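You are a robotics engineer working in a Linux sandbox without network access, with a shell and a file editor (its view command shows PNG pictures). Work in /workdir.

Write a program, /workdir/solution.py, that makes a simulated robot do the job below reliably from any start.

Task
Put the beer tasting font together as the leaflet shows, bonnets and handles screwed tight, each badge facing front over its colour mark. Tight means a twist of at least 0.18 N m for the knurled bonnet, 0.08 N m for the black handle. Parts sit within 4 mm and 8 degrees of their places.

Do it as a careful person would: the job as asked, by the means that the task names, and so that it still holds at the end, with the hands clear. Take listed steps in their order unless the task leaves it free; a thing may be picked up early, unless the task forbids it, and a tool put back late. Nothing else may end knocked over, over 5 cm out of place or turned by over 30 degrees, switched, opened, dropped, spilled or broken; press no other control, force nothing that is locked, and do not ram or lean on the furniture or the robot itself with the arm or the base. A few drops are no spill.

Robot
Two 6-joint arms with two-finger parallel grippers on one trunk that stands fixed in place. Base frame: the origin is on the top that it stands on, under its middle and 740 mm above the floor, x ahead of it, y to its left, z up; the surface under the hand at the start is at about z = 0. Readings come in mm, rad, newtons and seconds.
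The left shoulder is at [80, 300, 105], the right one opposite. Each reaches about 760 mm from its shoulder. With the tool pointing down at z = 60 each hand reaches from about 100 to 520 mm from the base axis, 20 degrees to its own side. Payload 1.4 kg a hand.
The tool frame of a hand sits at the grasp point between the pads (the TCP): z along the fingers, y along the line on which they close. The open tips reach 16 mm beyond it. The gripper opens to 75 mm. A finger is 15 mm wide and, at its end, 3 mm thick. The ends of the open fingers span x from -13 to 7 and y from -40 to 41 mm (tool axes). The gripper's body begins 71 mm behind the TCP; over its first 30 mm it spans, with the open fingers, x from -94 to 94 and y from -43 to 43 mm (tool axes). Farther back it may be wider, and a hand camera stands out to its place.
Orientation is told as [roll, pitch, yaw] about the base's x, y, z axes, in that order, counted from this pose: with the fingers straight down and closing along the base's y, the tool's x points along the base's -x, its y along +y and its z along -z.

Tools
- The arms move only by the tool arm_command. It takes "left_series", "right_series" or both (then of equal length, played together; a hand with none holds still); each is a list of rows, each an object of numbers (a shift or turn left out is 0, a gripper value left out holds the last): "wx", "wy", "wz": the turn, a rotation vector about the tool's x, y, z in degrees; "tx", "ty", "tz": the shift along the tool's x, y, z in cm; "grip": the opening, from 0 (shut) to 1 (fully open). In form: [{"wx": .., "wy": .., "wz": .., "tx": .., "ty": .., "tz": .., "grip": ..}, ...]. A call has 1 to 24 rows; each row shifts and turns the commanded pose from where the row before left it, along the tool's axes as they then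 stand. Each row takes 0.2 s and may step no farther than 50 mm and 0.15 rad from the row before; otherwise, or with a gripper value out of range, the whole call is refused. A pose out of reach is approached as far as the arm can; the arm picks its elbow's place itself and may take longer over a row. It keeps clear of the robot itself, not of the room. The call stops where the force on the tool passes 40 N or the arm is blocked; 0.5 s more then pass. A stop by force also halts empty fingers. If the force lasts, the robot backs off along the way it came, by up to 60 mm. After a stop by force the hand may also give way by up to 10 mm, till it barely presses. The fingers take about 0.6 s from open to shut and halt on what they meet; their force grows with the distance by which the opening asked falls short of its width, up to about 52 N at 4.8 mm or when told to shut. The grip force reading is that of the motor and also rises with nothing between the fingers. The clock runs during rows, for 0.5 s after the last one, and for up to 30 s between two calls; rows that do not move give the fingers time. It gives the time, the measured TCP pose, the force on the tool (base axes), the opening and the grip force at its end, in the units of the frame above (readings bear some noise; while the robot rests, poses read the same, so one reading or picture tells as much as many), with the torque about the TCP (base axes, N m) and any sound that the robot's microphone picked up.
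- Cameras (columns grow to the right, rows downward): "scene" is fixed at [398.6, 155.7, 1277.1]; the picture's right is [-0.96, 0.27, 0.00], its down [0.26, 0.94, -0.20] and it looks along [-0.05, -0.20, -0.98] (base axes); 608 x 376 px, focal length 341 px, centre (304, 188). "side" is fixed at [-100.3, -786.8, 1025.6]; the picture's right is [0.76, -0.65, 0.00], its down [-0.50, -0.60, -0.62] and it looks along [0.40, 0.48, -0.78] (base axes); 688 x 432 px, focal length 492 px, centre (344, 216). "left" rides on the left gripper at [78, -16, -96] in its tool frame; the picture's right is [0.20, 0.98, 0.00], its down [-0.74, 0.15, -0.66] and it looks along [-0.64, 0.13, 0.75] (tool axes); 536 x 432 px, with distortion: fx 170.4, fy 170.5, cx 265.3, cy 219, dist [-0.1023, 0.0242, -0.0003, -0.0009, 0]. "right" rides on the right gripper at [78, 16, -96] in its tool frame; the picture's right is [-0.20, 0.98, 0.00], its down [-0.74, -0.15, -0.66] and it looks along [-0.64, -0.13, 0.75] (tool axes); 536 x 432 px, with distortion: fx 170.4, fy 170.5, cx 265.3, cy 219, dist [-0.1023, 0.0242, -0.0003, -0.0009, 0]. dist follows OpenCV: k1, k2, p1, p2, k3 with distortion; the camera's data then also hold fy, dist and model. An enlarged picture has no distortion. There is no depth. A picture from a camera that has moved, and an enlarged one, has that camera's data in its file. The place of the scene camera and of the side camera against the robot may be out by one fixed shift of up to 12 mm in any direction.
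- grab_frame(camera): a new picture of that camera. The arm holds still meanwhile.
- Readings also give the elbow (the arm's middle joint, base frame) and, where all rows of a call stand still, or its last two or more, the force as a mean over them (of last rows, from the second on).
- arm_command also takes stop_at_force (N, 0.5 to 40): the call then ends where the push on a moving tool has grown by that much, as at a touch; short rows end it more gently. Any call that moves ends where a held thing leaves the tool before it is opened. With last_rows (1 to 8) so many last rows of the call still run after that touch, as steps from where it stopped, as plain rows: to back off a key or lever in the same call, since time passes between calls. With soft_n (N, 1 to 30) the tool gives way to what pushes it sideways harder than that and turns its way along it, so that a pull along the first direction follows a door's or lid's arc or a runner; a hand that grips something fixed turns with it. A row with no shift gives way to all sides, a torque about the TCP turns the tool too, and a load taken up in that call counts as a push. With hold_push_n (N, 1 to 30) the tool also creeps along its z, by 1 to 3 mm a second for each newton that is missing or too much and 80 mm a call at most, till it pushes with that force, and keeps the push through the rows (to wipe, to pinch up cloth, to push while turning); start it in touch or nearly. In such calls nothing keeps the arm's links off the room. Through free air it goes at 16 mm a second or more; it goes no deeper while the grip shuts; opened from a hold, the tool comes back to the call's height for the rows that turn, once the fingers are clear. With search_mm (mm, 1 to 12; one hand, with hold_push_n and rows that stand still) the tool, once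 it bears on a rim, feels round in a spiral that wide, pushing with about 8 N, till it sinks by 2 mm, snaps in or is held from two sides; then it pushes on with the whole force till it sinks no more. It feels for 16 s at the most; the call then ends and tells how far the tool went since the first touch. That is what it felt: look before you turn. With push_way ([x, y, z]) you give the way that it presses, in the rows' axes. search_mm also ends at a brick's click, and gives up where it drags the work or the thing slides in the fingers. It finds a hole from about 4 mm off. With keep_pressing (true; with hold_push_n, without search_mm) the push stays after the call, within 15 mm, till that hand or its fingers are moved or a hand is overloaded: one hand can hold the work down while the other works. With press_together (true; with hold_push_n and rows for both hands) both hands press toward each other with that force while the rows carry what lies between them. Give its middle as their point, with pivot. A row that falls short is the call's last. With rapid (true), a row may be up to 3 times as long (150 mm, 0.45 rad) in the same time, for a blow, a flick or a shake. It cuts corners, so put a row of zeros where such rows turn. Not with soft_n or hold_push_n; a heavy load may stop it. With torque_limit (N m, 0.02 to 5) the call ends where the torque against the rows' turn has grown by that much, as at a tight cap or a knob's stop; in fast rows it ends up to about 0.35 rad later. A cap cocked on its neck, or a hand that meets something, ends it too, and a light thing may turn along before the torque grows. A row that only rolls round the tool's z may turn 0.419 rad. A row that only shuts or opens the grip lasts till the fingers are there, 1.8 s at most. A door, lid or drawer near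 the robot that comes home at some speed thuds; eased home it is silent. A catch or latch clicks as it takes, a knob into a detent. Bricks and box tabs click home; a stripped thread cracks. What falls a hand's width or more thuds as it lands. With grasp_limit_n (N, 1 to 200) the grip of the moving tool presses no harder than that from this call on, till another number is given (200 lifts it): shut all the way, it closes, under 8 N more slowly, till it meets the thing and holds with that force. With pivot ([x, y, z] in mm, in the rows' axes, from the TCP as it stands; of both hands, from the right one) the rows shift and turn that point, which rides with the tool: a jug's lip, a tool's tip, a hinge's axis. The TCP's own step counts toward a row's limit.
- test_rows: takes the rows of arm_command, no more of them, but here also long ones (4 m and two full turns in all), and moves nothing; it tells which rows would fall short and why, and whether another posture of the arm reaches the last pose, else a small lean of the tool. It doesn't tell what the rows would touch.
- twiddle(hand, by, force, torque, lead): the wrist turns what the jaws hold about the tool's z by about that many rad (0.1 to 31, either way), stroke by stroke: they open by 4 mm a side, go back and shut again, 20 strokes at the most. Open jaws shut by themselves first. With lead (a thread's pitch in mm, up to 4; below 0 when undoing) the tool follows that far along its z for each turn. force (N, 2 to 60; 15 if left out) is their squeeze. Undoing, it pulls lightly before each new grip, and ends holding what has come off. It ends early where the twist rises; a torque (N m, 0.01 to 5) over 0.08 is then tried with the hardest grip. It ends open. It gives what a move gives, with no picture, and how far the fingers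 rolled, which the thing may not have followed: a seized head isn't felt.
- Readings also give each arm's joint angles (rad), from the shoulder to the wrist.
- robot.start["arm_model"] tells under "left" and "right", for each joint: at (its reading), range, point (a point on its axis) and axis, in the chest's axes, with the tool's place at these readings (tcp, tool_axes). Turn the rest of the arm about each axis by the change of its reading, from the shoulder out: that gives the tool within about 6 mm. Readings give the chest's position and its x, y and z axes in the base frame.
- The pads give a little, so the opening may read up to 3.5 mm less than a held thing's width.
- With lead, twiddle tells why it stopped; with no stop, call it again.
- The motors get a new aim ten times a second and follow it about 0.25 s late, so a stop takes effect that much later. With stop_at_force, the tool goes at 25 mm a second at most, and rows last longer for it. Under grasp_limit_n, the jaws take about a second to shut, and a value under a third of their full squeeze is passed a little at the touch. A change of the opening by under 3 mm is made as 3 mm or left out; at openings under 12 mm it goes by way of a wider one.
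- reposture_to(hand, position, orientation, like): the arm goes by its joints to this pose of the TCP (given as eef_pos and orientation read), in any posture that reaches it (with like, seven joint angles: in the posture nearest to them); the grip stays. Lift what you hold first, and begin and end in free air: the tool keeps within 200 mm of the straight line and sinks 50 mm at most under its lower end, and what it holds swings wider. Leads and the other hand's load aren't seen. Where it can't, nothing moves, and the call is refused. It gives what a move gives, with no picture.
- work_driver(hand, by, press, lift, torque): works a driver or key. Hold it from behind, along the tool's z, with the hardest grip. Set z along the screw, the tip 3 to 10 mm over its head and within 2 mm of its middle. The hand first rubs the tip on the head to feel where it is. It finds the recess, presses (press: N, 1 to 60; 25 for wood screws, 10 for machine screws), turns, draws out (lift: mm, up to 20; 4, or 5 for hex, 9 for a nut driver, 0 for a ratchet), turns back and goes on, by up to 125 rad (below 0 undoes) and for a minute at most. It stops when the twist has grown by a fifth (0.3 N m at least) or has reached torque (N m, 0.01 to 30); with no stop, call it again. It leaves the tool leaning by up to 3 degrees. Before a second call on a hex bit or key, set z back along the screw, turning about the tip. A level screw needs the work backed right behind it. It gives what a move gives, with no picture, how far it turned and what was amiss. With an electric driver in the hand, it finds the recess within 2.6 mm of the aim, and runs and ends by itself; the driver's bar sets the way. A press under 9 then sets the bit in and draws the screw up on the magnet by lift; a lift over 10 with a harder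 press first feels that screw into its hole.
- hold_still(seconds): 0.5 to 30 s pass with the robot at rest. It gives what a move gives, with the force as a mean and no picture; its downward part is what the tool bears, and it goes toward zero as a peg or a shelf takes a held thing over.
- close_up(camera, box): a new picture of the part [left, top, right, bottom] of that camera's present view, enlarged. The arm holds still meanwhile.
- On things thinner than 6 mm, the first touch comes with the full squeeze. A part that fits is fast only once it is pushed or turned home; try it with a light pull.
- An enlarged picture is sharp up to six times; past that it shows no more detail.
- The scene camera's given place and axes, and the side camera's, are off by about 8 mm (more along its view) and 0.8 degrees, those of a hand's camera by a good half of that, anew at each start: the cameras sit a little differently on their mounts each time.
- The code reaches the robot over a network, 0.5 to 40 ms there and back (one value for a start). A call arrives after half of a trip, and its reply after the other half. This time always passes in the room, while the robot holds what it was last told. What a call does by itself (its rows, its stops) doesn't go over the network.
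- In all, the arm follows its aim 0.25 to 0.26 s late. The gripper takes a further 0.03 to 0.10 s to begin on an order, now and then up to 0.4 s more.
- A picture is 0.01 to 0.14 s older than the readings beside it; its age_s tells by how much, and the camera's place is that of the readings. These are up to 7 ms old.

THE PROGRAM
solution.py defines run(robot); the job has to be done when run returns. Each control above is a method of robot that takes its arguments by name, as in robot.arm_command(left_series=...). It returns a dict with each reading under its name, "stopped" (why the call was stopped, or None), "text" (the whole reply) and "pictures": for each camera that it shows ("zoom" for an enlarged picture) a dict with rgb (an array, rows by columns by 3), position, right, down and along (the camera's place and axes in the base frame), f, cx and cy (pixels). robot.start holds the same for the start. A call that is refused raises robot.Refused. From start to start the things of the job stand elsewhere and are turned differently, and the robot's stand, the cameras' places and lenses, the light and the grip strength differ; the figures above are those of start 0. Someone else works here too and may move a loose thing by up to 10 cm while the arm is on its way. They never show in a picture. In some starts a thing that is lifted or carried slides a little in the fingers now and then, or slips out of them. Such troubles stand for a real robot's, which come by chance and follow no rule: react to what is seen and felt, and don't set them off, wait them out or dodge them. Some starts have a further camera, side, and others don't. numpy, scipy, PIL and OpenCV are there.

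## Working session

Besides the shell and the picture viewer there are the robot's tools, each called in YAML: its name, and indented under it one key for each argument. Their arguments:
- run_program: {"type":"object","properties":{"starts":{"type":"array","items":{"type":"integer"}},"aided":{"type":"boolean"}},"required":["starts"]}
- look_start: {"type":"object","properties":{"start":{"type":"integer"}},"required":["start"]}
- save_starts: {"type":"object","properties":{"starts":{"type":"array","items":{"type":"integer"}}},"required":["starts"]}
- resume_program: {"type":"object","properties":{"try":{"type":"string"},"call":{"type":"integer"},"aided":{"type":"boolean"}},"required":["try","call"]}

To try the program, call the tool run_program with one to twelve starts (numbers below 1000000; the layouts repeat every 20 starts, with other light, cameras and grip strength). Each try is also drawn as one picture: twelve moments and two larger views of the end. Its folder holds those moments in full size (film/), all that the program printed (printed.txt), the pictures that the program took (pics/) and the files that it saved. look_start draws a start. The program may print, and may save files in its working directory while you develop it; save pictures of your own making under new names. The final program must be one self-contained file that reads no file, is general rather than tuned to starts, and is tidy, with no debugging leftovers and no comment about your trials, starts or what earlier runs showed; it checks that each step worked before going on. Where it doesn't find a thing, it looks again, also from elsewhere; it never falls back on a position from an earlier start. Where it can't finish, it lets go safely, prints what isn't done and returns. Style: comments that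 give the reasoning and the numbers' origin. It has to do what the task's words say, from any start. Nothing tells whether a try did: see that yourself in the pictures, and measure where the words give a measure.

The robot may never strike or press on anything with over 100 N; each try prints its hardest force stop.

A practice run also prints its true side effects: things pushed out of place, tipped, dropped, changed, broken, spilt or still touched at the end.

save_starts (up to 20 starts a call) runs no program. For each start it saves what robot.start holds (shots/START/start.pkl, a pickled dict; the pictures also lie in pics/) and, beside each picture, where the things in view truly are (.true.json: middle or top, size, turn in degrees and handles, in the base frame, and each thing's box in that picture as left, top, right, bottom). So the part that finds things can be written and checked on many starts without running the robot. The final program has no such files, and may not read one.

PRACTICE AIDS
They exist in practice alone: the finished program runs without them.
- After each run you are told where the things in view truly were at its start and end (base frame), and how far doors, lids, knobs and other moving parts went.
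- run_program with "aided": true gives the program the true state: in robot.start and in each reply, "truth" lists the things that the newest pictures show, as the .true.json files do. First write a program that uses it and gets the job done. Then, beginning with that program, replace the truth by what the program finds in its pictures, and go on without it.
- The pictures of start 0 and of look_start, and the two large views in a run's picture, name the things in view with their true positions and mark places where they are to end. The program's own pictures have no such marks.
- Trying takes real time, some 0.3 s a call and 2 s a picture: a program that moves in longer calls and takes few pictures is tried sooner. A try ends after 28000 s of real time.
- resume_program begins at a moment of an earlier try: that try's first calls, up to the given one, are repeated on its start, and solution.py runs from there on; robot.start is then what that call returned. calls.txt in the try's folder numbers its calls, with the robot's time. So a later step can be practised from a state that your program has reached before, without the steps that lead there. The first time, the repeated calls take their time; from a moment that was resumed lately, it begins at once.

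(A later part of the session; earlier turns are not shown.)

```bash
cd /workdir && cat src/i_skills.py src/h_plan.py
```

```text
# ======================================================================== picking and placing

def look_at_part(arm, part, least=.35, wary=False):
    unsure = math.sqrt(np.trace(arm.expect(part)[1][:3, :3]))
    pictures = arm.pictures((part.centre(), max(part.radius, 25) + 2 * unsure + 8))
    if part.kind in PATCHES or part.centre()[2] > 12:
        sight_marks(arm, part.centre(), pictures)
    return arm.sight(part, pictures, least, wary)


def raised(arm, T, width, ignore, most):
    """T, raised by as much of most as the arm can do in comfort."""
    for lift in np.linspace(most, 0, 4):
        if lift == 0 or arm.ease([shift(z=lift) @ T], width, ignore) > .1:
            return shift(z=lift) @ T


def reach_for(arm, part, grasp, least=.35):
    """Brings the open fingers round a part, looking anew from afar, from near and from there:
    someone may move it at the last moment."""
    def tool():
        return part.T @ grasp.G

    def look(wary=False):
        if least:
            part.doubt = part.doubt + resting_doubt(part, part.T, 3) / 4
        if not look_at_part(arm, part, least, wary) and arm.in_view(part, part.T, arm.tool()) > .5:
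            raise Lost(f'the {part.name} is not where it was')

    arm.bench.clear_for(arm)
    off = way_off(part, part.T, tool())
    arm.travel(raised(arm, off @ tool(), grasp.opening, part, 60), grasp.opening)
    look()
    if arm.ease([tool(), off @ tool()], grasp.opening, part) < -.25:
        raise Failed(f'the {part.name} cannot be taken this way')
    arm.nudge(off @ tool(), step=25)
    look()
    if part.kind not in PATCHES:
        # From over its middle, neither end of a long part is well in view.
        backs = [shift(*back * unit(tool()[:3, 0] * [1, 1, 0]) + 25 * Z) @ off @ tool() for back in (90, 70, 50, 30, 0)]
        for T in [T for T in backs if arm.ease([T], grasp.opening, part) > 0][:1]:
            arm.glide(T, step=25)
            look(wary=True)
            arm.nudge(off @ tool(), step=25)
    arm.settle(off @ tool(), 2.5)
    arm.nudge(tool(), step=10)
    look_at_part(arm, part, least)
    arm.settle(tool(), .8, tries=4)


def let_go(arm, part, opening):
    arm.open(opening)
    arm.nudge(way_off(part, part.T, arm.tool()) @ arm.tool(), learn=0, step=10)


def grip_doubt(part, grip, slide, swing):
    """The pads fix a part but for sliding and swinging between them; a disc held by its rim,
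    or a handle by its round head, can also roll."""
    rolls = swing if part.kind in ('badge', 'handle') else 0
    carried = adjoint(inv(grip) @ shift(z=8))
    return carried @ spread(slide, .3, slide, max(rolls, .008), swing, max(rolls, .015)) @ carried.T


def respin(part, T):
    """Describes a part by T, another of the poses in which it looks the same."""
    carried = adjoint(inv(T) @ part.T)
    part.T, part.doubt = T, carried @ part.doubt @ carried.T


def pick(carry):
    arm, grasp, part = carry.arm, carry.grasp, carry.start.part
    respin(part, carry.start_T)
    reach_for(arm, part, grasp)
    arm.close(grasp.force)
    if not arm.feels(grasp.width):
        let_go(arm, part, grasp.opening)
        raise Lost(f'the fingers missed the {part.name}')
    # Shutting has centred the part between the pads and squared it with them.
    arm.grip = twist(untwist(inv(arm.tool()) @ part.T @ grasp.G) * [1, 0, 1, 0, 1, 0]) @ inv(grasp.G)
    arm.held, arm.held_width, part.board = part, grasp.width, None
    arm.follow([shift(z=carry.start.entry + 10) @ arm.command], step=8)
    arm.glide(raised(arm, arm.tool(), grasp.width, part, 60), step=25)
    look_in_hand(arm, arm.pictures((part.centre(), part.radius + 15), wide=part.kind not in PATCHES))


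def look_in_hand(arm, pictures):
    """Finds how the part sits in the fingers, in which it may have slid at any time."""
    for slide, swing, least in ((1.5, .04, .45), (4, .15, .35)):
        arm.held.doubt = grip_doubt(arm.held, arm.grip, slide, swing)
        if arm.sight(arm.held, pictures, least if arm.held.kind in PATCHES else .55):
            return True
    return False


def place(carry, insist=True):
    """Brings the held part to its stop, lowers it till it sits, and lets go. If it does not
    go in, it is lifted again; or, without insist, let go where it stands."""
    arm, stop, part = carry.arm, carry.end, carry.end.part
    long, spot = part.kind not in PATCHES, carry.end_T[:3, 3] + stop.way * stop.entry
    arm.travel(carry.tool(46 + stop.entry) if long else raised(arm, carry.tool(stop.entry + 6), arm.held_width, part, 24))
    for gap in (7, 4):
        pictures = arm.pictures((spot, 150 if long else 65))
        sight_marks(arm, spot, pictures)
        look_in_hand(arm, pictures)
        arm.nudge(carry.tool(stop.entry + gap))
        arm.settle(carry.tool(stop.entry + gap), .7, arm.grip[:3, 3], tries=5)
        LOG('over', part.T[:3, 3] - carry.end_T[:3, 3])
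    if not lower(carry) and insist and not long:
        arm.nudge(carry.tool(stop.entry + 6), learn=0)
        raise Failed(f'the {part.name} does not go in')
    let_go(arm, part, carry.grasp.opening)


# Where a hole is felt for: mm along the camera's line of sight, which is the less sure, and across.
FEELING = ((2, 0), (-2, 0), (0, 1.5), (0, -1.5), (3.5, 0), (-3.5, 0), (-2.5, 2.5), (2.5, 2.5),
           (2.5, -2.5), (-2.5, -2.5), (-5, 0), (5, 0))


def lower(carry):
    """Lowers the held part in steps of 6 mm, so that it presses with 6 N at most on a rim that
    it meets, and rubs it about there till it sinks on. Returns whether it got down."""
    arm, part, way = carry.arm, carry.end.part, carry.end.way
    sideways = unit(np.cross(way, part.centre() - apply(arm.tool(), arm.mount[:3, 3])))
    asides, aside = (np.array(FEELING) @ [np.cross(sideways, way), sideways]).tolist(), np.zeros(3)
    while carry.height() > 1.5:
        before = carry.height()
        arm.nudge(shift(*aside) @ carry.tool(max(before - 6, -3)), learn=.5, step=4, pressing=way)
        LOG('down', np.round(aside, 1), part.T[:3, 3] - carry.end_T[:3, 3], arm.value('force'))
        if before - carry.height() < 1:
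            if not asides or carry.height() < 3 or part.kind not in PATCHES:
                break
            aside = asides.pop(0)
            LOG('rub', round(carry.height(), 1))
    return carry.height() < 3


def poke(bench, part, path, leading=False, asides=(0,)):
    """Leads the shut fingertips along a path in the font's axes, coming and going from above.
    The path is that of their foremost edge if leading, else that of their lowest. Each point
    comes with a shift by which the aim lies beyond it: the soft arm presses with 1 N per mm.
    The whole path may be moved along the font by one of the asides."""
    points = [np.add(path[0][0], (-15, 0, 40)), np.add(path[0][0], (0, 0, 12)),
              *(point for point, _ in path), np.add(path[-1][0], (-15, 0, 30))]

    def tips(heading, tilt, aside):
        ahead = leading * (13 * math.cos(tilt) * math.cos(heading) + 3.4 * abs(math.sin(heading)))
        return [bench.font.T @ cornered(point + np.array([-ahead, aside, 0]), heading, tilt) for point in points]

    ways = itertools.product(np.arange(-60, 61, 15) * DEG, np.arange(38, 57, 3) * DEG, asides)
    # Pressing from above is best done toward the end that is higher.
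    slope = (inv(bench.font.T) @ part.T)[:3, 2] @ -Y
    options = [(arm.ease(tips(*way), 0, part) - .1 * abs(way[0]) + slope * way[2] / 4, arm, way)
               for way in ways for arm in bench.arms.values()]
    ease, arm, way = max(options, key=lambda option: option[0])
    LOG('poke', arm.hand, ease, way)
    if ease < -.25:
        raise Failed(f'no finger reaches the {part.name}')
    far, near, *touches, last = tips(*way)
    bench.clear_for(arm)
    arm.travel(far, 0)
    arm.sight(bench.font, arm.pictures((part.centre(), 150)))
    arm.nudge(near)
    arm.settle(near, 1.2, tries=2)
    for T, (_, beyond) in zip(touches, path):
        arm.nudge(shift(*bench.font.T[:3, :3] @ beyond) @ T, learn=.5 * (not any(beyond[:2])), step=4, pressing=unit(beyond))
        LOG('touch', arm.miss(T), arm.value('force'))
    arm.nudge(last, learn=0, step=12)
    return arm


def push_home(bench, part, z):
    """Pushes the tray, or the grid on it, by the middle of its front till it is at the fence."""
    front, home = min(apply(inv(bench.font.T), part.centre())[0], TRAY_X - 4) - 28, FENCE_X - 55.5
    return poke(bench, part, [((x, 0, z), (beyond, 0, 0)) for x, beyond in ((front - 8, 0), (home, 8), (home - 14, 0))], True)


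def drag_forward(bench, grid):
    """Drags a grid that rides on the tray's rim forward, and to and fro about its middle."""
    x, y, z = apply(inv(bench.font.T) @ grid.T, (0, 0, grid.height))
    way = [(x, y), (x - 9, 0), (x - 9, 5), (x - 9, -5), (x - 9, 0)]
    poke(bench, grid, [((x - 14, y, z), (0, 0, -9)) for x, y in way] + [((x - 23, 0, z + 10), (0, 0, 0))], asides=(0, -47, 47))


def push_end(bench, part, side):
    """Pushes the tray or the grid by its left (1) or right (-1) end to the middle; if that end
    rides on a rail or on the tray's rim, it drops in."""
    tray, = bench.all('tray')
    x, y, _ = apply(inv(bench.font.T), part.centre())
    # The shut fingertips are 7 mm thick. At the grid's height they also meet the tray's end.
    out, flush = side * y + 138.5, 138.5 + (part is not tray) * side * apply(inv(bench.font.T), tray.centre())[1]
    way = (max(out, flush) + 7, 0), (flush, 3 - (part is tray)), (flush, 3 - (part is tray)), (flush + 8, 0)
    poke(bench, part, [((x - 12, side * y, PLATE_TOP + 17), (0, -side * beyond, 0)) for y, beyond in way])


# ======================================================================== screwing

# How far the part sinks in its three turns (mm), and the twist at which turning stops (N m).
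# The twists are well over the 0.18 and 0.08 asked for, as the wrist reads them only to 0.1.
THREADS = {'bonnet': (4., .32), 'handle': (3., .22)}
STROKE_STEP = 8 * DEG


def best_stroke(bench, part):
    """The arm, the grasp and the headings, falling, for the longest free stroke round a part."""
    options, headings = [], np.arange(16, -17, -1) * STROKE_STEP
    for arm, grasp in itertools.product(bench.arms.values(), list_grasps(part.kind)):
        if grasp.cost < .4:
            tools = [flat(*part.T[:2, 3], heading, part.T[2, 3]) @ grasp.G for heading in headings]
            eases = [arm.ease([T, shift(z=-4) @ T], grasp.opening, part) for T in tools]
            for first in range(len(tools)):
                if eases[first] > 0 and arm.ease([way_off(part, part.T, tools[first]) @ tools[first]], grasp.opening, part) > 0:
                    options += [((last - first) * math.sqrt(min(eases[first:last + 1])) / (1 + grasp.cost), arm, grasp, headings[first:last + 1])
                                for last in range(first + 3, min(first + 13, len(tools))) if min(eases[first:last + 1]) > 0]
    if not options:
        raise Failed(f'no arm can turn the {part.name}')
    return max(options, key=lambda option: option[0])[1:]


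def screw(bench, part, seat):
    """Screws a part that rests on its thread down to seat, stroke by stroke, till two strokes
    running are stopped by the twist."""
    drop, torque = THREADS[part.kind]
    arm, grasp, headings = best_stroke(bench, part)
    LOG('stroke', arm.hand, headings[[0, -1]] / DEG, lean_of(grasp.G @ FINGERS_DOWN) / DEG)
    turned, stops = 0., 0

    def rest(heading):
        return flat(*seat[:2, 3], heading, seat[2, 3] + drop * max(1 - turned / (6 * math.pi), 0))

    bench.put(part, rest(headings[0]), spread(.3, .3, 1.5, .005, .005, .001))
    reach_for(arm, part, grasp, least=0)
    while stops < 2 and turned < 10 * math.pi:
        arm.close(38)
        if not arm.feels(grasp.width):
            let_go(arm, part, grasp.opening)
            raise Lost(f'the {part.name} is not on its tap')
        before = arm.tool()
        # A push of some newtons, from aiming 2 mm low, starts the thread.
        free = arm.nudge(*[shift(z=-2) @ rest(h) @ grasp.G for h in headings[1:]], learn=0, step=49, torque_limit=torque)
        stroke = yaw_of(before @ inv(arm.tool()))
        turned, stops = turned + stroke, 0 if free else stops + 1
        LOG('turn', round(stroke / DEG), round(turned / DEG), free, arm.value('wrist_torque'), arm.value('force'), arm.miss(rest(headings[0] - stroke) @ grasp.G))
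        arm.open(grasp.opening)
        part.T = rest(headings[0])
        if stops < 2:
            back = [h for h in headings[::-1] if h > headings[0] - stroke + STROKE_STEP / 2] or headings[:1]
            arm.nudge(*[rest(h) @ grasp.G for h in back], learn=.3, step=49)
            arm.settle(part.T @ grasp.G, 2, tries=2)
    let_go(arm, part, grasp.opening)
    LOG('screwed', stops, round(turned / DEG))
    if stops < 2:
        raise Failed(f'the {part.name} does not get tight')


# ======================================================================== choosing grasps

class Grasp:
    """The tool's pose G in a part's axes, the width held there, the opening to come with,
    the squeeze (N), and what speaks against it."""

    def __init__(self, G, width, opening, force, cost):
        self.G, self.width, self.opening, self.force, self.cost = G, width, opening, force, cost


def cornered(point, heading, tilt):
    """The tilted tool with the lowest corner of its fingertips at the point."""
    return pointing(point, heading, tilt) @ shift(*-PAD_CORNER)


# Round parts are held from the side, since the wrist cannot point straight down as high up as
# the taps. Opening, squeeze, and ways to hold: the tilts (degrees from the axis; below 0 with the
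# hand upside down), the height of the fingertips' corner, how far it reaches past the axis, the
# width there, and the cost. The later ways serve for parts that lie on the table.
ROUND = {'pin': (30, 20, [((35, 45, 55), 40, 1.5, 7.8, 0), ((60, 70), 42, -1, 7.8, .5), ((80, 90, 105), 42, 3, 7.8, .5),
                          ((-70, -90, -110), 48, 2, 7.8, 1)]),
         'washer': (38, 15, [((35, 45, 55), -1.5, .5, 20.9, 0), ((25, 35, 40), .9, .5, 20.9, .5)]),
         'bonnet': (50, 25, [((30, 37, 45, 55), 3, 2, 31.2, 0), ((60, 75, 90), 1.5, 5, 31.2, .5)]),
         'handle': (44, 25, [((45, 52, 60), 50, 7, 26.3, 0), ((60, 66, 72), 52, 5, 26.3, .3), ((80, 90, 105), 56, 8, 26.5, .5),
                             ((70, 90, 105, 120), 32, 7, 23.2, .7), ((-70, -90, -110, -125), 52, 7, 24.3, 1)])}


def list_grasps(kind):
    if kind in ROUND:
        opening, force, ways = ROUND[kind]
        return [Grasp(shift(z=height) @ turn(X, math.pi * (tilt < 0)) @ cornered((past, 0, 0), 0, abs(tilt) * DEG),
                      width, opening, force, cost) for tilts, height, past, width, cost in ways for tilt in tilts]
    if kind == 'badge':
        # By the rim and slanted, so that the camera passes between the handles; or by the faces.
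        disc = shift(z=47)
        rims = [Grasp(disc @ turn(X, way * roll * DEG) @ pointing((0, 0, 0), 0, tilt * DEG) @ shift(z=-9), 58, 70, 30, 0)
                for way in (1, -1) for roll in (10, 25, 35, 42, 48) for tilt in (0, 12, 18, 24, 38, 45, 52)]
        return rims + [Grasp(disc @ pointing((0, 0, 0), way * 90 * DEG, tilt * DEG) @ shift(z=-6), 8, 32, 30, .1)
                       for way in (1, -1) for tilt in (10, 25, 40, 50)]
    if kind == 'tray':
        return [Grasp(cornered((x, way * 26.7, 8), 0, tilt * DEG), 2, 26, 50, x / 100)
                for way in (1, -1) for x in (0, 18) for tilt in (5, 12, 20, 35)]
    return [Grasp(cornered((x, 0, 6.5), 0, tilt * DEG), 55.6, 68, 60, abs(x) / 300)
            for x, tilt in ((20, 0), (17, 5), (-47, 20), (49, 20), (-30, 35), (-38, 28), (0, 10))]


def symmetries(kind):
    """The turns about its own z that leave a part as it was."""
    count = 24 if kind in ROUND else 1 if kind == 'badge' else 2
    return [turn(Z, 2 * math.pi * k / count) for k in range(count)]


def way_off(part, T, tool):
    """The shift, as steep as the jaws allow, that takes open fingers off a part at T."""
    outline, way = part_outline(part), unit(Z - tool[2, 1] * tool[:3, 1])
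    depth = ((apply(T, outline[:, :3]) - apply(tool, PAD_CORNER)) @ way + outline[:, 3]).max()
    return shift(*way * max(depth + 10, 25))


class Stop:
    """A pose T in which a part is picked up or put down. It comes and goes along the direction
    way, and is free of what holds it from the distance entry on."""

    def __init__(self, part, T, entry=0., way=Z):
        self.part, self.T, self.entry, self.way, self.known = part, T, entry, way, {}

    def best(self, arm, grasp):
        """The ease of the grasp here, and the part's pose among its likes that gives it."""
        if (arm, grasp) not in self.known:
            options = [(-1., self.T)]
            for T in (self.T @ S for S in symmetries(self.part.kind)):
                tool = T @ grasp.G
                if tool[2, 2] < .4 and joint_room(solve_joints(arm.hand, tool)) > -.1:
                    poses = [tool, way_off(self.part, T, tool) @ tool, shift(*self.way * (self.entry + 6)) @ tool]
                    ease = arm.ease(poses, grasp.opening, self.part)
                    if ease > 0:
                        # A clear view counts much, a straight wrist a little.
                        ease *= .1 + .9 * arm.in_view(self.part, T, poses[1]) ** 2
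                        ease *= 1 - .05 * np.abs(arm.posture.joints(tool)[4:]).sum()
                    options.append((ease, T))
            self.known[arm, grasp] = max(options, key=lambda option: option[0])
        return self.known[arm, grasp]


class Carry:
    """One way to take a part from one stop to another."""

    def __init__(self, arm, grasp, start, end):
        self.arm, self.grasp, self.start, self.end = arm, grasp, start, end
        self.ease, self.start_T = start.best(arm, grasp)
        if self.ease > 0:
            other, self.end_T = end.best(arm, grasp)
            self.ease = min(self.ease, other)
        self.merit = self.ease / (1 + 4 * grasp.cost)

    def tool(self, height):
        """The tool's pose that has the held part so high over its place."""
        return shift(*self.end.way * height) @ self.end_T @ inv(self.arm.grip)

    def height(self):
        return (self.end.part.T[:3, 3] - self.end_T[:3, 3]) @ self.end.way


def best_carry(bench, grasps, start, end):
    carry = max((Carry(arm, grasp, start, end) for arm in bench.arms.values() for grasp in grasps),
                key=lambda carry: carry.merit)
    return carry if carry.ease > 0 else None
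```

```bash
cd /workdir && cat src/e_arm.py src/f_bench.py
```

```text
# ======================================================================== the arms

class Arm:
    """One arm with its camera. Poses given to it and by it are true poses in the world, which
    is the base frame as it is tied to the font."""

    def __init__(self, bench, hand):
        self.bench, self.hand, self.posture = bench, hand, Posture(hand, bench.doubts)
        self.command = self.reading()
        self.lens = Picture(bench.robot.start['pictures'][hand])
        self.mount = inv(self.reading()) @ self.lens.C
        self.held, self.grip, self.held_width, self.drift = None, None, 0., np.zeros(6)

    # -------------------------------------------------------------------- readings
    def value(self, name):
        return self.bench.readings[f'{self.hand}_{name}']

    def reading(self):
        R = Rotation.from_euler('xyz', self.value('orientation')).as_matrix()
        return pose(R, self.value('eef_pos')) @ FINGERS_DOWN

    def joints(self):
        return solve_joints(self.hand, self.reading())

    def tool(self):
        return self.posture.tool(self.joints())

    def width(self):
        return max(self.value('gripper_width'), 0.)

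    def body(self, margin=2.):
        """The hand, and the arm's links, as things that hide others or are in their way."""
        points = apply(self.posture.base(), chain(self.hand, self.joints())[0])
        points[0, 2] = 0
        links = [Rod(a, b, 42 + margin, weight=0) for a, b in zip(points[:4], points[1:5])]
        links += [Ball(p, 52 + margin, weight=0) for p in points[1:5]]
        eye = self.mount[:3, 3]
        camera = [Ball(eye + [14, 0, -17], 21, weight=0), Rod(eye + [7, 0, -15], (-13, 0, -122), 8, weight=0)]
        return [Thing('hand', hand_solids(self.width(), margin) + camera, (0, 0, -90), 150, self.tool()),
                Thing('arm', links, points[2], 480, np.eye(4))]

    # -------------------------------------------------------------------- moving
    def send(self, rows, **options):
        """Returns whether all rows ran. Otherwise the command goes on from where the tool is."""
        robot, done = self.bench.robot, True
        for k in range(0, len(rows), 24):
            try:
                self.bench.readings = robot.arm_command(**{self.hand + '_series': rows[k:k + 24]}, **options)
                done = not self.bench.readings['stopped']
            except robot.Refused as why:
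                LOG('REFUSED', why)
                done = False
            if not done:
                break
        distance, angle = apart(self.command, self.reading())
        done = done and distance < 25 and angle < .2
        if not done:
            self.command = self.reading()
        if self.held:
            self.held.T = self.tool() @ self.grip
            if not self.feels(self.held_width):
                part, self.held = self.held, None
                raise Lost(f'the {part.name} slipped out of the fingers')
        return done

    def feels(self, width):
        """Whether the shut fingers hold something that wide; the pads give by up to 3.5 mm."""
        return max(width - 4, width / 3) < self.width() < width + 3

    def follow(self, commands, step=45., opening=None, **options):
        """Straight from command to command, in rows of at most step mm and step / 330 rad."""
        rows = []
        for goal in commands:
            distance, angle = apart(self.command, goal)
            count = max(1, math.ceil(max(distance, angle * 330) / step))
            for left in range(count, 0, -1):
                ahead = between(self.command, goal, 1 / left)
                x = untwist(inv(self.command) @ ahead) * ([.1] * 3 + [1 / DEG] * 3)
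                rows.append(dict(zip(('tx', 'ty', 'tz', 'wx', 'wy', 'wz'), x.tolist())))
                self.command = ahead
        if opening is not None:
            rows[0]['grip'] = min(opening / FULL_WIDTH, 1.)
        return self.send(rows, **options)

    def command_for(self, T):
        return chain(self.hand, self.posture.joints(T))[2]

    def glide(self, *poses, **options):
        return self.follow([self.command_for(T) for T in poses], **options)

    def nudge(self, *poses, learn=.6, step=8., pressing=(0, 0, 0), **options):
        """A short, exact move. The soft joints rest a few mm off their aim, and wander by about
        one, so a share of each miss is learnt and allowed for in the next move; but not a miss
        along the line on which the hand is pressing."""
        goals = [self.command_for(T) for T in poses]
        done = self.follow([goal @ twist(self.drift) for goal in goals], step, **options)
        miss, line = untwist(inv(self.reading()) @ goals[-1]), np.r_[pressing @ self.tool()[:3, :3], 0, 0, 0]
        most = np.repeat((7, .02), 3)
        self.drift = (self.drift + learn * (miss - miss @ line * line)).clip(-most, most)
        return done

    def miss(self, T, point=PAD_CORNER):
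        """By how much a point of the tool misses the place that it has at T."""
        return apply(self.tool(), point) - apply(T, point)

    def settle(self, T, within=.5, point=PAD_CORNER, tries=8):
        """Nudges till the point is so near its place sideways; height is half as critical."""
        for _ in range(tries):
            if np.linalg.norm(self.miss(T, point) * [1, 1, .5]) < within:
                break
            self.nudge(T)

    def open(self, width):
        self.held = None
        self.send([{'grip': min(width / FULL_WIDTH, 1.)}])

    def close(self, force):
        self.send([{'grip': 0.}, {}, {}], grasp_limit_n=force)

    # -------------------------------------------------------------------- planning
    def gaps(self, joints, width, things, load=None):
        """Gaps (mm) by obstacle, by set of joint readings and by point of the hand. The obstacles
        are the table, the arm itself and the things; load is a held part. Also returns each
        point's distance from the fingertips."""
        balls = hand_balls(width, tuple(self.mount[:3, 3]))
        levers = np.hypot(*(balls[:, :3] - PAD_CORNER)[:, ::2].T)
        if load:
            outline = part_outline(load)
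            balls = np.vstack([balls, np.column_stack([apply(self.grip, outline[:, :3]), outline[:, 3]])])
        base, points, own = self.posture.base(), [], []
        for q in joints:
            links, _, T = chain(self.hand, self.posture.bent(q))
            forearm = links[2] + np.outer((.4, .7, 1), links[3] - links[2])
            hand = apply(T @ twist(self.posture.x[Posture.TOOL]), balls[:, :3])
            points.append(apply(base, np.vstack([hand, forearm])))
            # The robot refuses to bring the camera within 45 mm of the arm's own foot and upper link.
            rods = [Rod(links[0] * [1, 1, 0], links[0] + 40 * Z, 47), Rod(links[1], links[2], 42)]
            near = np.vstack([apply(T, self.mount[:3, 3]), hand[len(levers):]])
            own.append(min((rod.distance(near) - 45 * (np.arange(len(near)) == 0)).min() for rod in rods))
        levers = np.r_[levers, np.zeros(len(balls) - len(levers)), [200] * 3]
        radii, points = np.tile(np.r_[balls[:, 3], [55] * 3], len(joints)), np.concatenate(points)
        gaps = np.full((len(things) + 2, len(points)), 99.)
        gaps[0], gaps[1] = points[:, 2] - radii, np.repeat(own, len(levers))
        for row, thing in zip(gaps[2:], things):
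            near = np.flatnonzero(np.linalg.norm(points - thing.centre(), axis=1) - radii < thing.radius + 35)
            if len(near):
                row[near] = thing.distance(points[near]) - radii[near]
        return gaps.reshape(len(gaps), len(joints), -1), levers

    def ease(self, poses, width, ignore=None):
        """How well the arm can take these poses for fine work: from 0 (barely) to 1, or below 0.
        The fingertips are placed to half a millimetre, the far parts of the hand to a centimetre."""
        joints = []
        for T in poses:
            joints.append(self.posture.joints(T))
            if joint_room(joints[-1]) < .04:
                return -1.
        gaps, levers = self.gaps(joints, width, [t for t in self.bench.obstacles() if t is not ignore])
        room = (min(map(joint_room, joints)) - .04) / .2
        return min(room, (gaps / (.5 + np.minimum(.1 * levers, 12))).min() - .4, 1.)

    def in_the_way(self):
        return [t for t in self.bench.obstacles() if t is not self.held] + self.bench.other(self).body(margin=35)

    def clearances(self, joints, width, things):
        """Room (mm) for travelling, by set of joint readings and by obstacle, beyond a margin
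        that grows from the fingertips to 8 mm. Unknown loose parts are up to 76 mm high, so the
        table counts as 60 mm higher; the rest is in the room that a route keeps."""
        gaps, levers = self.gaps(joints, width, things, self.held)
        gaps[0] -= 60
        return (gaps - np.minimum(.15 * levers, 8)).min(2).T

    def detour(self, start, goal, boldness, random):
        """Random joint readings beside the straight way: drawn in rather than raised, for a
        part that slips out should not fall far, nor onto the font."""
        shares = random.uniform(-.15, 1.15, 3)[[0, 1, 1, 1, 2, 2]]
        T = chain(self.hand, start + (goal - start) * shares + random.normal(0, .1 + .4 * boldness, 6) * [1, 0, 0, 1, 1, 1])[2]
        top = max(chain(self.hand, q)[2][2, 3] for q in (start, goal))
        T[:3, 3] += (arm_base(self.hand) - T[:3, 3]) * random.uniform(-.1, .6)
        T[2, 3] = random.uniform(100, top + 60 + 300 * boldness)
        return solve_joints(self.hand, T).clip(*(JOINT_RANGE + [.08, -.08]).T)

    def route(self, goal, width, spare):
        """Joint readings to pass on the way to goal with so many mm to spare, or None. If the
        straight way is not free, random branches grow from both ends till two meet, and the
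        detour is then cut and pulled short."""
        start, random, things = self.joints(), np.random.default_rng(0), self.in_the_way()
        ends = self.clearances([start, goal], width, things)
        # The way may come as near to a thing as its ends do, but only near those ends.
        slack, most = np.full(ends.shape[1], 1.), np.full(ends.shape[1], spare)
        slack[0], most[1] = 8, 2

        def free(a, b):
            way = joint_steps(a, b, 20)[::-1]
            from_ends = np.abs(way[:, None] - [start, goal]).max(2, keepdims=True)
            needed = np.minimum((ends - slack + 2.5 * spare * from_ends).min(1), most)
            return all((self.clearances(way[k::5], width, things) > needed[k::5]).all() for k in range(min(5, len(way))))

        def nearest(branches, q):
            return min(branches, key=lambda branch: np.linalg.norm((branch[-1] - q) * JOINT_LEVERS))

        trees, way = ([[start]], [[goal]]), [start, goal] if free(start, goal) else None
        for attempt in range(1000):
            if way:
                break
            side, aim = attempt % 2, self.detour(start, goal, min(attempt / 600, 1), random)
            branch = nearest(trees[side], aim)
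            via = branch[-1] + (aim - branch[-1]) * random.choice((.15, .4, 1))
            if free(branch[-1], via):
                trees[side].append(branch + [via])
                other = nearest(trees[1 - side], via)
                if free(via, other[-1]):
                    way = (branch + [via] + other[::-1])[::1 - 2 * side]
        if not way:
            return None
        stops = [0]
        while stops[-1] < len(way) - 1:
            stops.append(next(k for k in range(len(way) - 1, 0, -1) if k == stops[-1] + 1 or free(way[stops[-1]], way[k])))
        way = [way[k] for k in stops]
        for share, k in itertools.product((.6, .4, .25), range(1, len(way) - 1)):
            via = way[k] + share * ((way[k - 1] + way[k + 1]) / 2 - way[k])
            if free(way[k - 1], via) and free(via, way[k + 1]):
                way[k] = via
        return way[1:]

    def travel(self, T, opening=None):
        """To T along a free way. In joint space no point of the way is out of reach. The arm
        trails its aim by a row or so, and would cut corners without a pause at each."""
        goal, self.drift = self.posture.joints(T), np.zeros(6)
        for _ in range(3):
            routes = (self.route(goal, max(self.width(), opening or 0), spare) for spare in (20, 10, 4))
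            stops = next(filter(None, routes), None)
            if stops is None:
                raise Failed(f'there is no free way for the {self.hand} arm')
            way = np.vstack([[a, *joint_steps(a, b, 40)] for a, b in zip([self.joints()] + stops, stops)])
            if self.follow([chain(self.hand, q)[2] for q in way[1:]], step=49, opening=opening):
                return
        raise Failed(f'the {self.hand} arm is stopped on its way')

    # -------------------------------------------------------------------- seeing
    def pictures(self, *regions, wide=True):
        """The wide picture, and an enlarged one of each region (centre, radius)."""
        C, robot = self.tool() @ self.mount, self.bench.robot
        self.lens.C = C
        shots = [robot.grab_frame(camera=self.hand)['pictures'][self.hand]] if wide else []
        shots += [robot.close_up(camera=self.hand, box=zoom_box(self.lens, *region))['pictures']['zoom'] for region in regions]
        return [Picture(shot, C) for shot in shots]

    def in_view(self, part, T, tool):
        """The share of a part at T that no other thing hides from the camera."""
        eye = apply(tool, self.mount[:3, 3])
        sights = apply(T, part_outline(part)[:, :3]) - eye
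        others = [thing for thing in self.bench.things if thing.kind and math.dist(thing.T[:2, 3], T[:2, 3]) > 10 and thing is not part]
        return 1 - np.mean(np.any([thing.hides(eye, sights) for thing in others], 0))

    def expect(self, thing):
        """How the twist by which this hand misjudges a thing goes with the errors of arms and
        boards, and that twist's covariance."""
        rate, board = np.zeros((6, 72)), thing.board or thing
        if thing is not self.held:
            rate[:, Doubts.SLOTS[self.hand]] = -adjoint(inv(thing.T)) @ self.posture.move_to(self.joints())
        if board.name in Doubts.SLOTS:
            rate[:, Doubts.SLOTS[board.name]] = adjoint(inv(thing.T) @ board.T)
        return rate, rate @ self.bench.doubts.cov @ rate.T + thing.doubt + spread([.2] * 3, [.001] * 3)

    def match(self, thing, pictures, **effort):
        """Fits a thing in this hand's pictures."""
        prior, C = self.expect(thing)[1], self.tool() @ self.mount
        for picture in pictures:
            picture.C = C
        return search([(p, thing.solids) for p in pictures], thing.T, prior, self.bench.blockers(thing), **effort)

    def second_look(self, thing, pictures, fit):
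        """Tries whether a big thing's fit is a false one. Returns the one to go by."""
        bench = self.bench
        if thing is bench.font:
            # Its true fits score 0.6 or more; after a false one, the arm's errors are in doubt.
            kept = bench.doubts.cov
            bench.doubts.renew(self.hand, Posture.DOUBT / 4, keep=1.)
            other = self.match(thing, pictures, budget=15000, keep=6) if fit.score < .6 else fit
            if other.score > .55 and other.merit > 1.2 * fit.merit + 10:
                LOG('second look', round(fit.score, 2))
                return other
            bench.doubts.cov = kept
        elif bench.slide(thing, pictures, fit):
            return self.match(thing, pictures)
        return fit

    def sight(self, thing, pictures, least=.35, wary=False, **effort):
        """Fits a thing. If the share least of its edges is found, the misfit is shared out
        between the thing's pose and the arm's errors. Returns whether it was."""
        fit = self.match(thing, pictures, **effort)
        if thing.radius > 100 and (wary or fit.score < .6 and fit.hits > 40 and not thing.kind):
            fit = self.second_look(thing, pictures, fit)
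        (rate, prior), C = self.expect(thing), pictures[0].C
        self.bench.note(self.hand, thing, pictures, fit)
        if min(fit.score, fit.all_round) < least or fit.hits < 20:
            return False
        self.bench.learn(rate, prior, fit)
        self.bench.correct(thing, prior, fit)
        C = thing.T @ inv(fit.T) @ C
        for picture in pictures:
            picture.C = C
        if self.held:
            self.held.T = self.tool() @ self.grip
        return True


def joint_steps(a, b, step):
    """Joint readings from a (left out) to b that move the tool by about step mm each."""
    turn_rate = np.abs([b[0] - a[0], (b - a)[1:4].sum(), b[4] - a[4], b[5] - a[5]])
    count = max(np.linalg.norm((b - a) * JOINT_LEVERS), 320 * np.linalg.norm(turn_rate)) / step
    return np.linspace(a, b, math.ceil(count + 1e-9) + 1)[1:]


@functools.lru_cache(maxsize=None)
def part_outline(part):
    """Points with radii that cover a part."""
    if part.kind in ('tray', 'grid'):
        return np.array([(x, y, z, 0) for x in np.linspace(-135, 135, 19) for y in (-28, 0, 28) for z in (0, part.height)])
    if part.kind == 'badge':
        return np.array([(0, 25 * math.sin(a), 47 + 25 * math.cos(a), 4) for a in np.arange(12) * 30 * DEG] + [(0, 0, 8, 8)])
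    r = {'pin': 7, 'washer': 10.5, 'bonnet': 15.6, 'handle': 13}[part.kind]
    return np.array([(r * math.cos(a), r * math.sin(a), z, 0) for a in np.arange(8) * 45 * DEG
                     for z in np.linspace(0, part.height, part.height // 15 + 2)])


def zoom_box(lens, centre, radius):
    """The part of a camera's view that holds a ball; enlarging gains nothing beyond six times."""
    point = apply(inv(lens.C), centre)
    uv = lens.pixels(point + radius * np.vstack([across(unit(point)), -np.array(across(unit(point)))]))
    half = lens.size * np.clip((np.ptp(uv, axis=0) / lens.size).max(), 1 / 6, 1) / 2
    middle = np.clip(lens.pixels(point), half, lens.size - half)
    return [int(v) for v in np.r_[middle - half, middle + half].round()]


# ======================================================================== the bench

class Bench:
    """What is known of the work place."""

    def __init__(self, robot):
        self.robot, self.readings = robot, robot.start
        self.things, self.font, self.earlier, self.doubts = [], None, {}, Doubts()
        self.marks, self.fitted = (), {}
        self.boards = [parts_board_model(), handle_board_model()]
        self.parts = [part_model('tray'), part_model('grid')]
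        for board in self.boards:
            for (kind, y, z), x in itertools.product(STORED[board.name], (-75, 0, 75)):
                self.parts.append(part_model(kind))
                self.parts[-1].board, self.parts[-1].T, self.parts[-1].doubt = board, shift(x, y, z), STORED_DOUBT
        self.cameras = {name: Picture(data) for name, data in robot.start['pictures'].items() if name not in SIDE}
        self.arms = {hand: Arm(self, hand) for hand in SIDE}
        # The scene camera's pole stands on the base frame's origin.
        self.pole = Thing('pole', [upright(0, 0, 0, 900, 60)], (0, 0, 300), 400, np.eye(4))
        # The font stands about in the middle of the table, 840 mm from the wall on its left.
        self.wall = Thing('wall', [Box((-900, 760, 0), (900, 900, 900))], (0, 0, 0), 1500, shift(y=-190))

    def other(self, arm):
        return self.arms['left' if arm.hand == 'right' else 'right']

    def all(self, kind):
        return [part for part in self.parts if part.kind == kind]

    def obstacles(self):
        foot = [Box((-55, -105, 0), (45, 105, 22)), upright(0, 0, 0, 105, 42)]
        feet = [Thing('foot', foot, (0, 0, 50), 130, arm.posture.base() @ shift(*arm_base(hand)[:2])) for hand, arm in self.arms.items()]
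        return self.things + [self.pole, self.wall] + feet

    def blockers(self, thing):
        return [t for t in self.things if t is not thing] + [t for arm in self.arms.values() for t in arm.body()]

    def put(self, thing, T, doubt=None):
        """Corrects a thing's pose, and with a board that of the parts on it."""
        riders = [part for part in self.parts if part.board is thing]
        for part in riders:
            part.T = T @ inv(thing.T) @ part.T
        thing.T = T
        if doubt is not None and thing in self.boards:
            self.doubts.renew(thing.name, doubt)
        elif doubt is not None:
            thing.doubt = doubt
        if thing not in self.things:
            self.things += [thing] + riders
        for arm in self.arms.values():
            if arm.held is thing:
                arm.grip = inv(arm.tool()) @ T

    def slide(self, thing, pictures, fit):
        """Shifts a board, the tray or the grid lengthwise if that fits clearly better."""
        by = slid([(picture, thing.solids) for picture in pictures], fit, self.blockers(thing))
        if by:
            LOG('slid', thing.name, round(by), round(fit.score, 2))
            self.put(thing, thing.T @ shift(by + fit.x[0]), FOUND_DOUBT if thing in self.boards else thing.doubt + spread(4, [0] * 5))
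        return by

    def learn(self, rate, prior, fit):
        errors = self.doubts.learn(rate, prior, fit)
        for hand, arm in self.arms.items():
            arm.posture.x += errors[hand]
        for board in self.boards:
            if board in self.things:
                self.put(board, board.T @ twist(errors[board.name]))

    def correct(self, thing, prior, fit):
        """Gives the thing that share of a fit's twist which its own doubt has in the prior."""
        gain = thing.doubt @ np.linalg.inv(prior)
        thing.doubt = thing.doubt - gain @ (prior - fit.cov) @ gain.T
        self.put(thing, thing.T @ twist(gain @ fit.x))

    def forget(self, part):
        if part in self.things:
            self.things.remove(part)

    def clear_for(self, arm=None):
        """One arm works at a time; the other waits behind the robot."""
        for other in sorted(self.arms.values(), key=lambda other: other is arm):
            *_, beside, behind, parked = park_poses(other.hand)
            away = apart(other.tool(), parked)[0] < 60
            if other is arm and away:
                other.glide(behind, beside)
            elif other is not arm and not away:
                other.travel(beside)
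                other.glide(behind, parked)

    def enlarged(self, camera, centre, radius):
        lens = self.cameras[camera]
        return Picture(self.robot.close_up(camera=camera, box=zoom_box(lens, centre, radius))['pictures']['zoom'], lens.C)

    def overview(self):
        """From each fixed camera, the wide picture and three enlarged ones that cover the table."""
        self.clear_for()
        return {name: [Picture(self.robot.grab_frame(camera=name)['pictures'][name], lens.C)]
                + [self.enlarged(name, (370, y, 30), 290) for y in (300, -130, -540)] for name, lens in self.cameras.items()}

    def note(self, *what):
        pass


def park_poses(hand):
    """The way aside, drawn in to pass the wall. At its end, behind the robot, not even the
    elbow hides the table from the fixed cameras or is in the other arm's way."""
    ways = [(heading, 190, 285, 35) for heading in (25, 50, 75, 100, 130)] + [(140, 240, 170, 0)]
    return [flat(*arm_base(hand)[:2], heading * DEG * SIDE[hand]) @ pointing((out, 0, z), 0, tilt * DEG)
            for heading, out, z, tilt in ways]


def viewpoint(arm, point, distance, tilt, turned_by=0.):
    """A free tool pose from which the camera sees a point past the fingers: as near as may be
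    to the given distance, tilt, and heading off the arm's own direction. None if there is none."""
    radial = math.atan2(*(point - arm_base(arm.hand))[1::-1])
    options = itertools.product(np.arange(0, 71, 10) * DEG, np.arange(-80, 81, 20) * DEG, (1, 1.25, 1.5, 1.9))
    for t, heading, farther in sorted(options, key=lambda o: 1.5 * abs(o[0] - tilt) + abs(o[1] - turned_by) + 2 * o[2]):
        T = pointing((0, 0, 0), radial + heading, t)
        T[:3, 3] = point - T[:3, :3] @ (arm.mount[:3, 3] + distance * farther * unit([-.2, 0, 1]))
        q = arm.posture.joints(T)
        if joint_room(q) > .15 and np.delete(arm.clearances([q], FULL_WIDTH, arm.in_the_way()), 1).min() > 20 and arm.ease([T], FULL_WIDTH) > .3:
            return T
    return None


def calibrate(arm):
    """Finds the hand camera's true place from the fingers, which it sees against the bare table
    between the arms."""
    s = SIDE[arm.hand]
    arm.travel(pointing((150, 100 * s, 130), -75 * DEG * s))
    pictures, widths = [], []
    for width in (75, 45, 19, 0):
        arm.open(width)
        pictures += arm.pictures((apply(arm.tool(), (0, 0, -15)), 52), wide=False)
        widths.append(arm.width())
    arm.mount, score = find_mount(pictures, widths, arm.mount)
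    return score
```

```bash
cd /workdir && ./mk && cat dev/harness.py && cat lg
```

```text
# ---------------------------------------------------------------- practice harness (not in the final program)
import pickle, time, traceback, os
np.set_printoptions(precision=2, suppress=True, linewidth=200)
class Spy:
    def __init__(s, robot, n=0):
        s._r, s.n, s.log, s.start, s.Refused, s.truth = robot, n, [], robot.start, robot.Refused, robot.start.get('truth')
    def __getattr__(s, k):
        f = getattr(s._r, k)
        def call(**kw):
            s.n += 1
            r = f(**kw)
            if r.get('truth'): s.truth = r['truth']
            s.log.append((s.n, k, kw, {a: b for a, b in r.items() if a != 'pictures'}))
            if k == 'arm_command' and r['stopped']: LOG('stopped', r['stopped'])
            return r
        return call
class Pk(pickle.Pickler):
    def persistent_id(s, o):
        if isinstance(o, Spy): return 'robot'
        if isinstance(o, type) and globals().get(o.__name__) is o and o.__module__ == Bench.__module__: return o.__name__
class Upk(pickle.Unpickler):
    def persistent_load(s, k): return SPY if k == 'robot' else globals()[k]
def checkpoint(b):
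    r = b.readings; b.readings = {k: v for k, v in r.items() if k != 'pictures'}
    with open(f'ck{SPY.n}.pkl', 'wb') as f: Pk(f).dump(b)
    LOG('checkpoint', SPY.n)
def restore(path):
    SPY.n = int(path.split('ck')[-1].split('.')[0])
    BENCHES.append(Upk(open('/workdir/runs/' + path, 'rb')).load()); b = BENCHES[-1]
    for n, C in b.cameras.items():
        if isinstance(C, np.ndarray): b.cameras[n] = b.earlier[n][0]
    b.boards = [t for t in b.things if t.name in STORED]
    for p in b.parts: p.solids = part_model(p.kind, p.colour).solids
    return b
def LOG(*a):
    with open('log.txt', 'a') as f: print(f'[{SPY.n}]', *a, file=f)
def draw(p, items, blockers=(), px=5):
    im = np.ascontiguousarray(p.rgb).copy()
    for solids, T in items:
        E = seen_edges(p, solids, T, blockers, px)
        for (u, v), e in zip(p.pixels(apply(inv(p.C) @ T, E[:, :3])), E):
            cv2.circle(im, (int(u * 16), int(v * 16)), 12, (0, 255, 0) if np.any(e[9:12]) else (255, 0, 255), -1, cv2.LINE_AA, 4)
    return im
NOTES = [0]
def note(self, camera, thing, pictures, fit):
    NOTES[0] += 1
    LOG('fit', NOTES[0], camera, thing.name, f'{min(fit.score,fit.all_round):.2f} {fit.hits:.0f} x', fit.x[:3], fit.x[3:] / DEG, 'sd', np.sqrt(np.diag(fit.cov))[:3])
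    os.makedirs('fits', exist_ok=True)
    bl = self.blockers(thing)
    ims = [draw(p, [(thing.solids, fit.T)], bl) for p in pictures]
    h = max(i.shape[0] for i in ims)
    im = np.hstack([np.pad(i[::-1, ::-1] if camera in SIDE else i, ((0, h - len(i)), (0, 0), (0, 0))) for i in ims])
    cv2.imwrite(f'fits/{NOTES[0]:03d}_{SPY.n}_{camera}_{thing.name.replace(" ", "")}.jpg', im[..., ::-1], [1, 92])
    if KEEP:
        ps = []
        for p in pictures:
            q = Picture.__new__(Picture); q.__dict__ = {**p.__dict__, 'cache': {}, 'C': p.C.copy()}; ps.append(q)
        with open(f'fits/{NOTES[0]:03d}.pkl', 'wb') as f: Pk(f).dump(dict(pictures=ps, thing=thing, T=fit.T, x=fit.x, blockers=bl))
KEEP = True
Bench.note = note
def truth(*names):
    SPY.grab_frame(camera='scene')
    for t in SPY.truth or ():
        if any(n in t['name'] for n in names): LOG('  truth', t['name'], t['centre'], 'yaw', t.get('yaw'), 'tilt', t.get('tilt'), t.get('foot_top_z'))
BENCHES = []
_init = Bench.__init__
def init(self, robot): BENCHES.append(self); _init(self, robot)
Bench.__init__ = init
real_run = globals().get('run')
def run(robot):
    global SPY
    SPY = Spy(robot)
    try: (globals().get('experiment') or real_run)(SPY)
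    except Exception: LOG(traceback.format_exc()); print(traceback.format_exc().splitlines()[-1])
    finally: BENCHES and checkpoint(BENCHES[-1]); pickle.dump(SPY.log, open('calls.pkl', 'wb'))
Box.axes = (0, 1, 2)
#!/usr/bin/env python3
# lg RUN [from [to]] [-a]: compact log
import sys,glob,re
a=[x for x in sys.argv[1:] if x[0]!='-'];d=glob.glob(f'/workdir/runs/{a[0]}*')[0];lo=int(a[1]) if len(a)>1 else 0;hi=int(a[2]) if len(a)>2 else 1e9
out='';n=0
for l in open(d+'/log.txt'):
    m=re.match(r'\[(\d+)\] (.*)',l)
    if m: n=int(m[1]);l=m[2]
    if not lo<=n<=hi or re.match(r' *(File "|[~^]+ *$|try: |rest\(|raise |Traceback|$)',l): continue
    l=re.sub(r'\[ +','[',re.sub(r' +',' ',l.rstrip()))
    f=re.match(r'fit (\d+) (\w+) (.*) (\d\.\d\d) (\d+) x \[(.*?)\] \[(.*?)\]',l)
    if f and '-a' not in sys.argv:
        x=max(abs(float(v)) for v in f[6].split());out+='' if '-q' in sys.argv and float(f[4])>.5 and x<3.5 else f' #{f[1]}{f[3].split()[-1][:3]}{f[4][1:]}/{f[5]}'+(f'^{x:.0f}' if x>1.5 else '')
    elif l.startswith(('over','down','turn','checkpoint','touch','rub','poke','stroke','confirm')) and '-a' not in sys.argv and '-m' not in sys.argv:
        if l[:2]=='tu' and 'False' in l: out+=' t'+l.split()[1]+('' if 'True' in l else '!')
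        if l[:2]=='ch': out+=f' ck{n}'
        if l[0]=='r': out+=' r'+l.split()[1]
        if l[:2]=='co': out+=' c'+str(max(abs(round(float(v),1)) for v in l.split('[')[1].split()[:3]))
    else: out+=f'\n[{n}] '+l[:230]
print(out)
```

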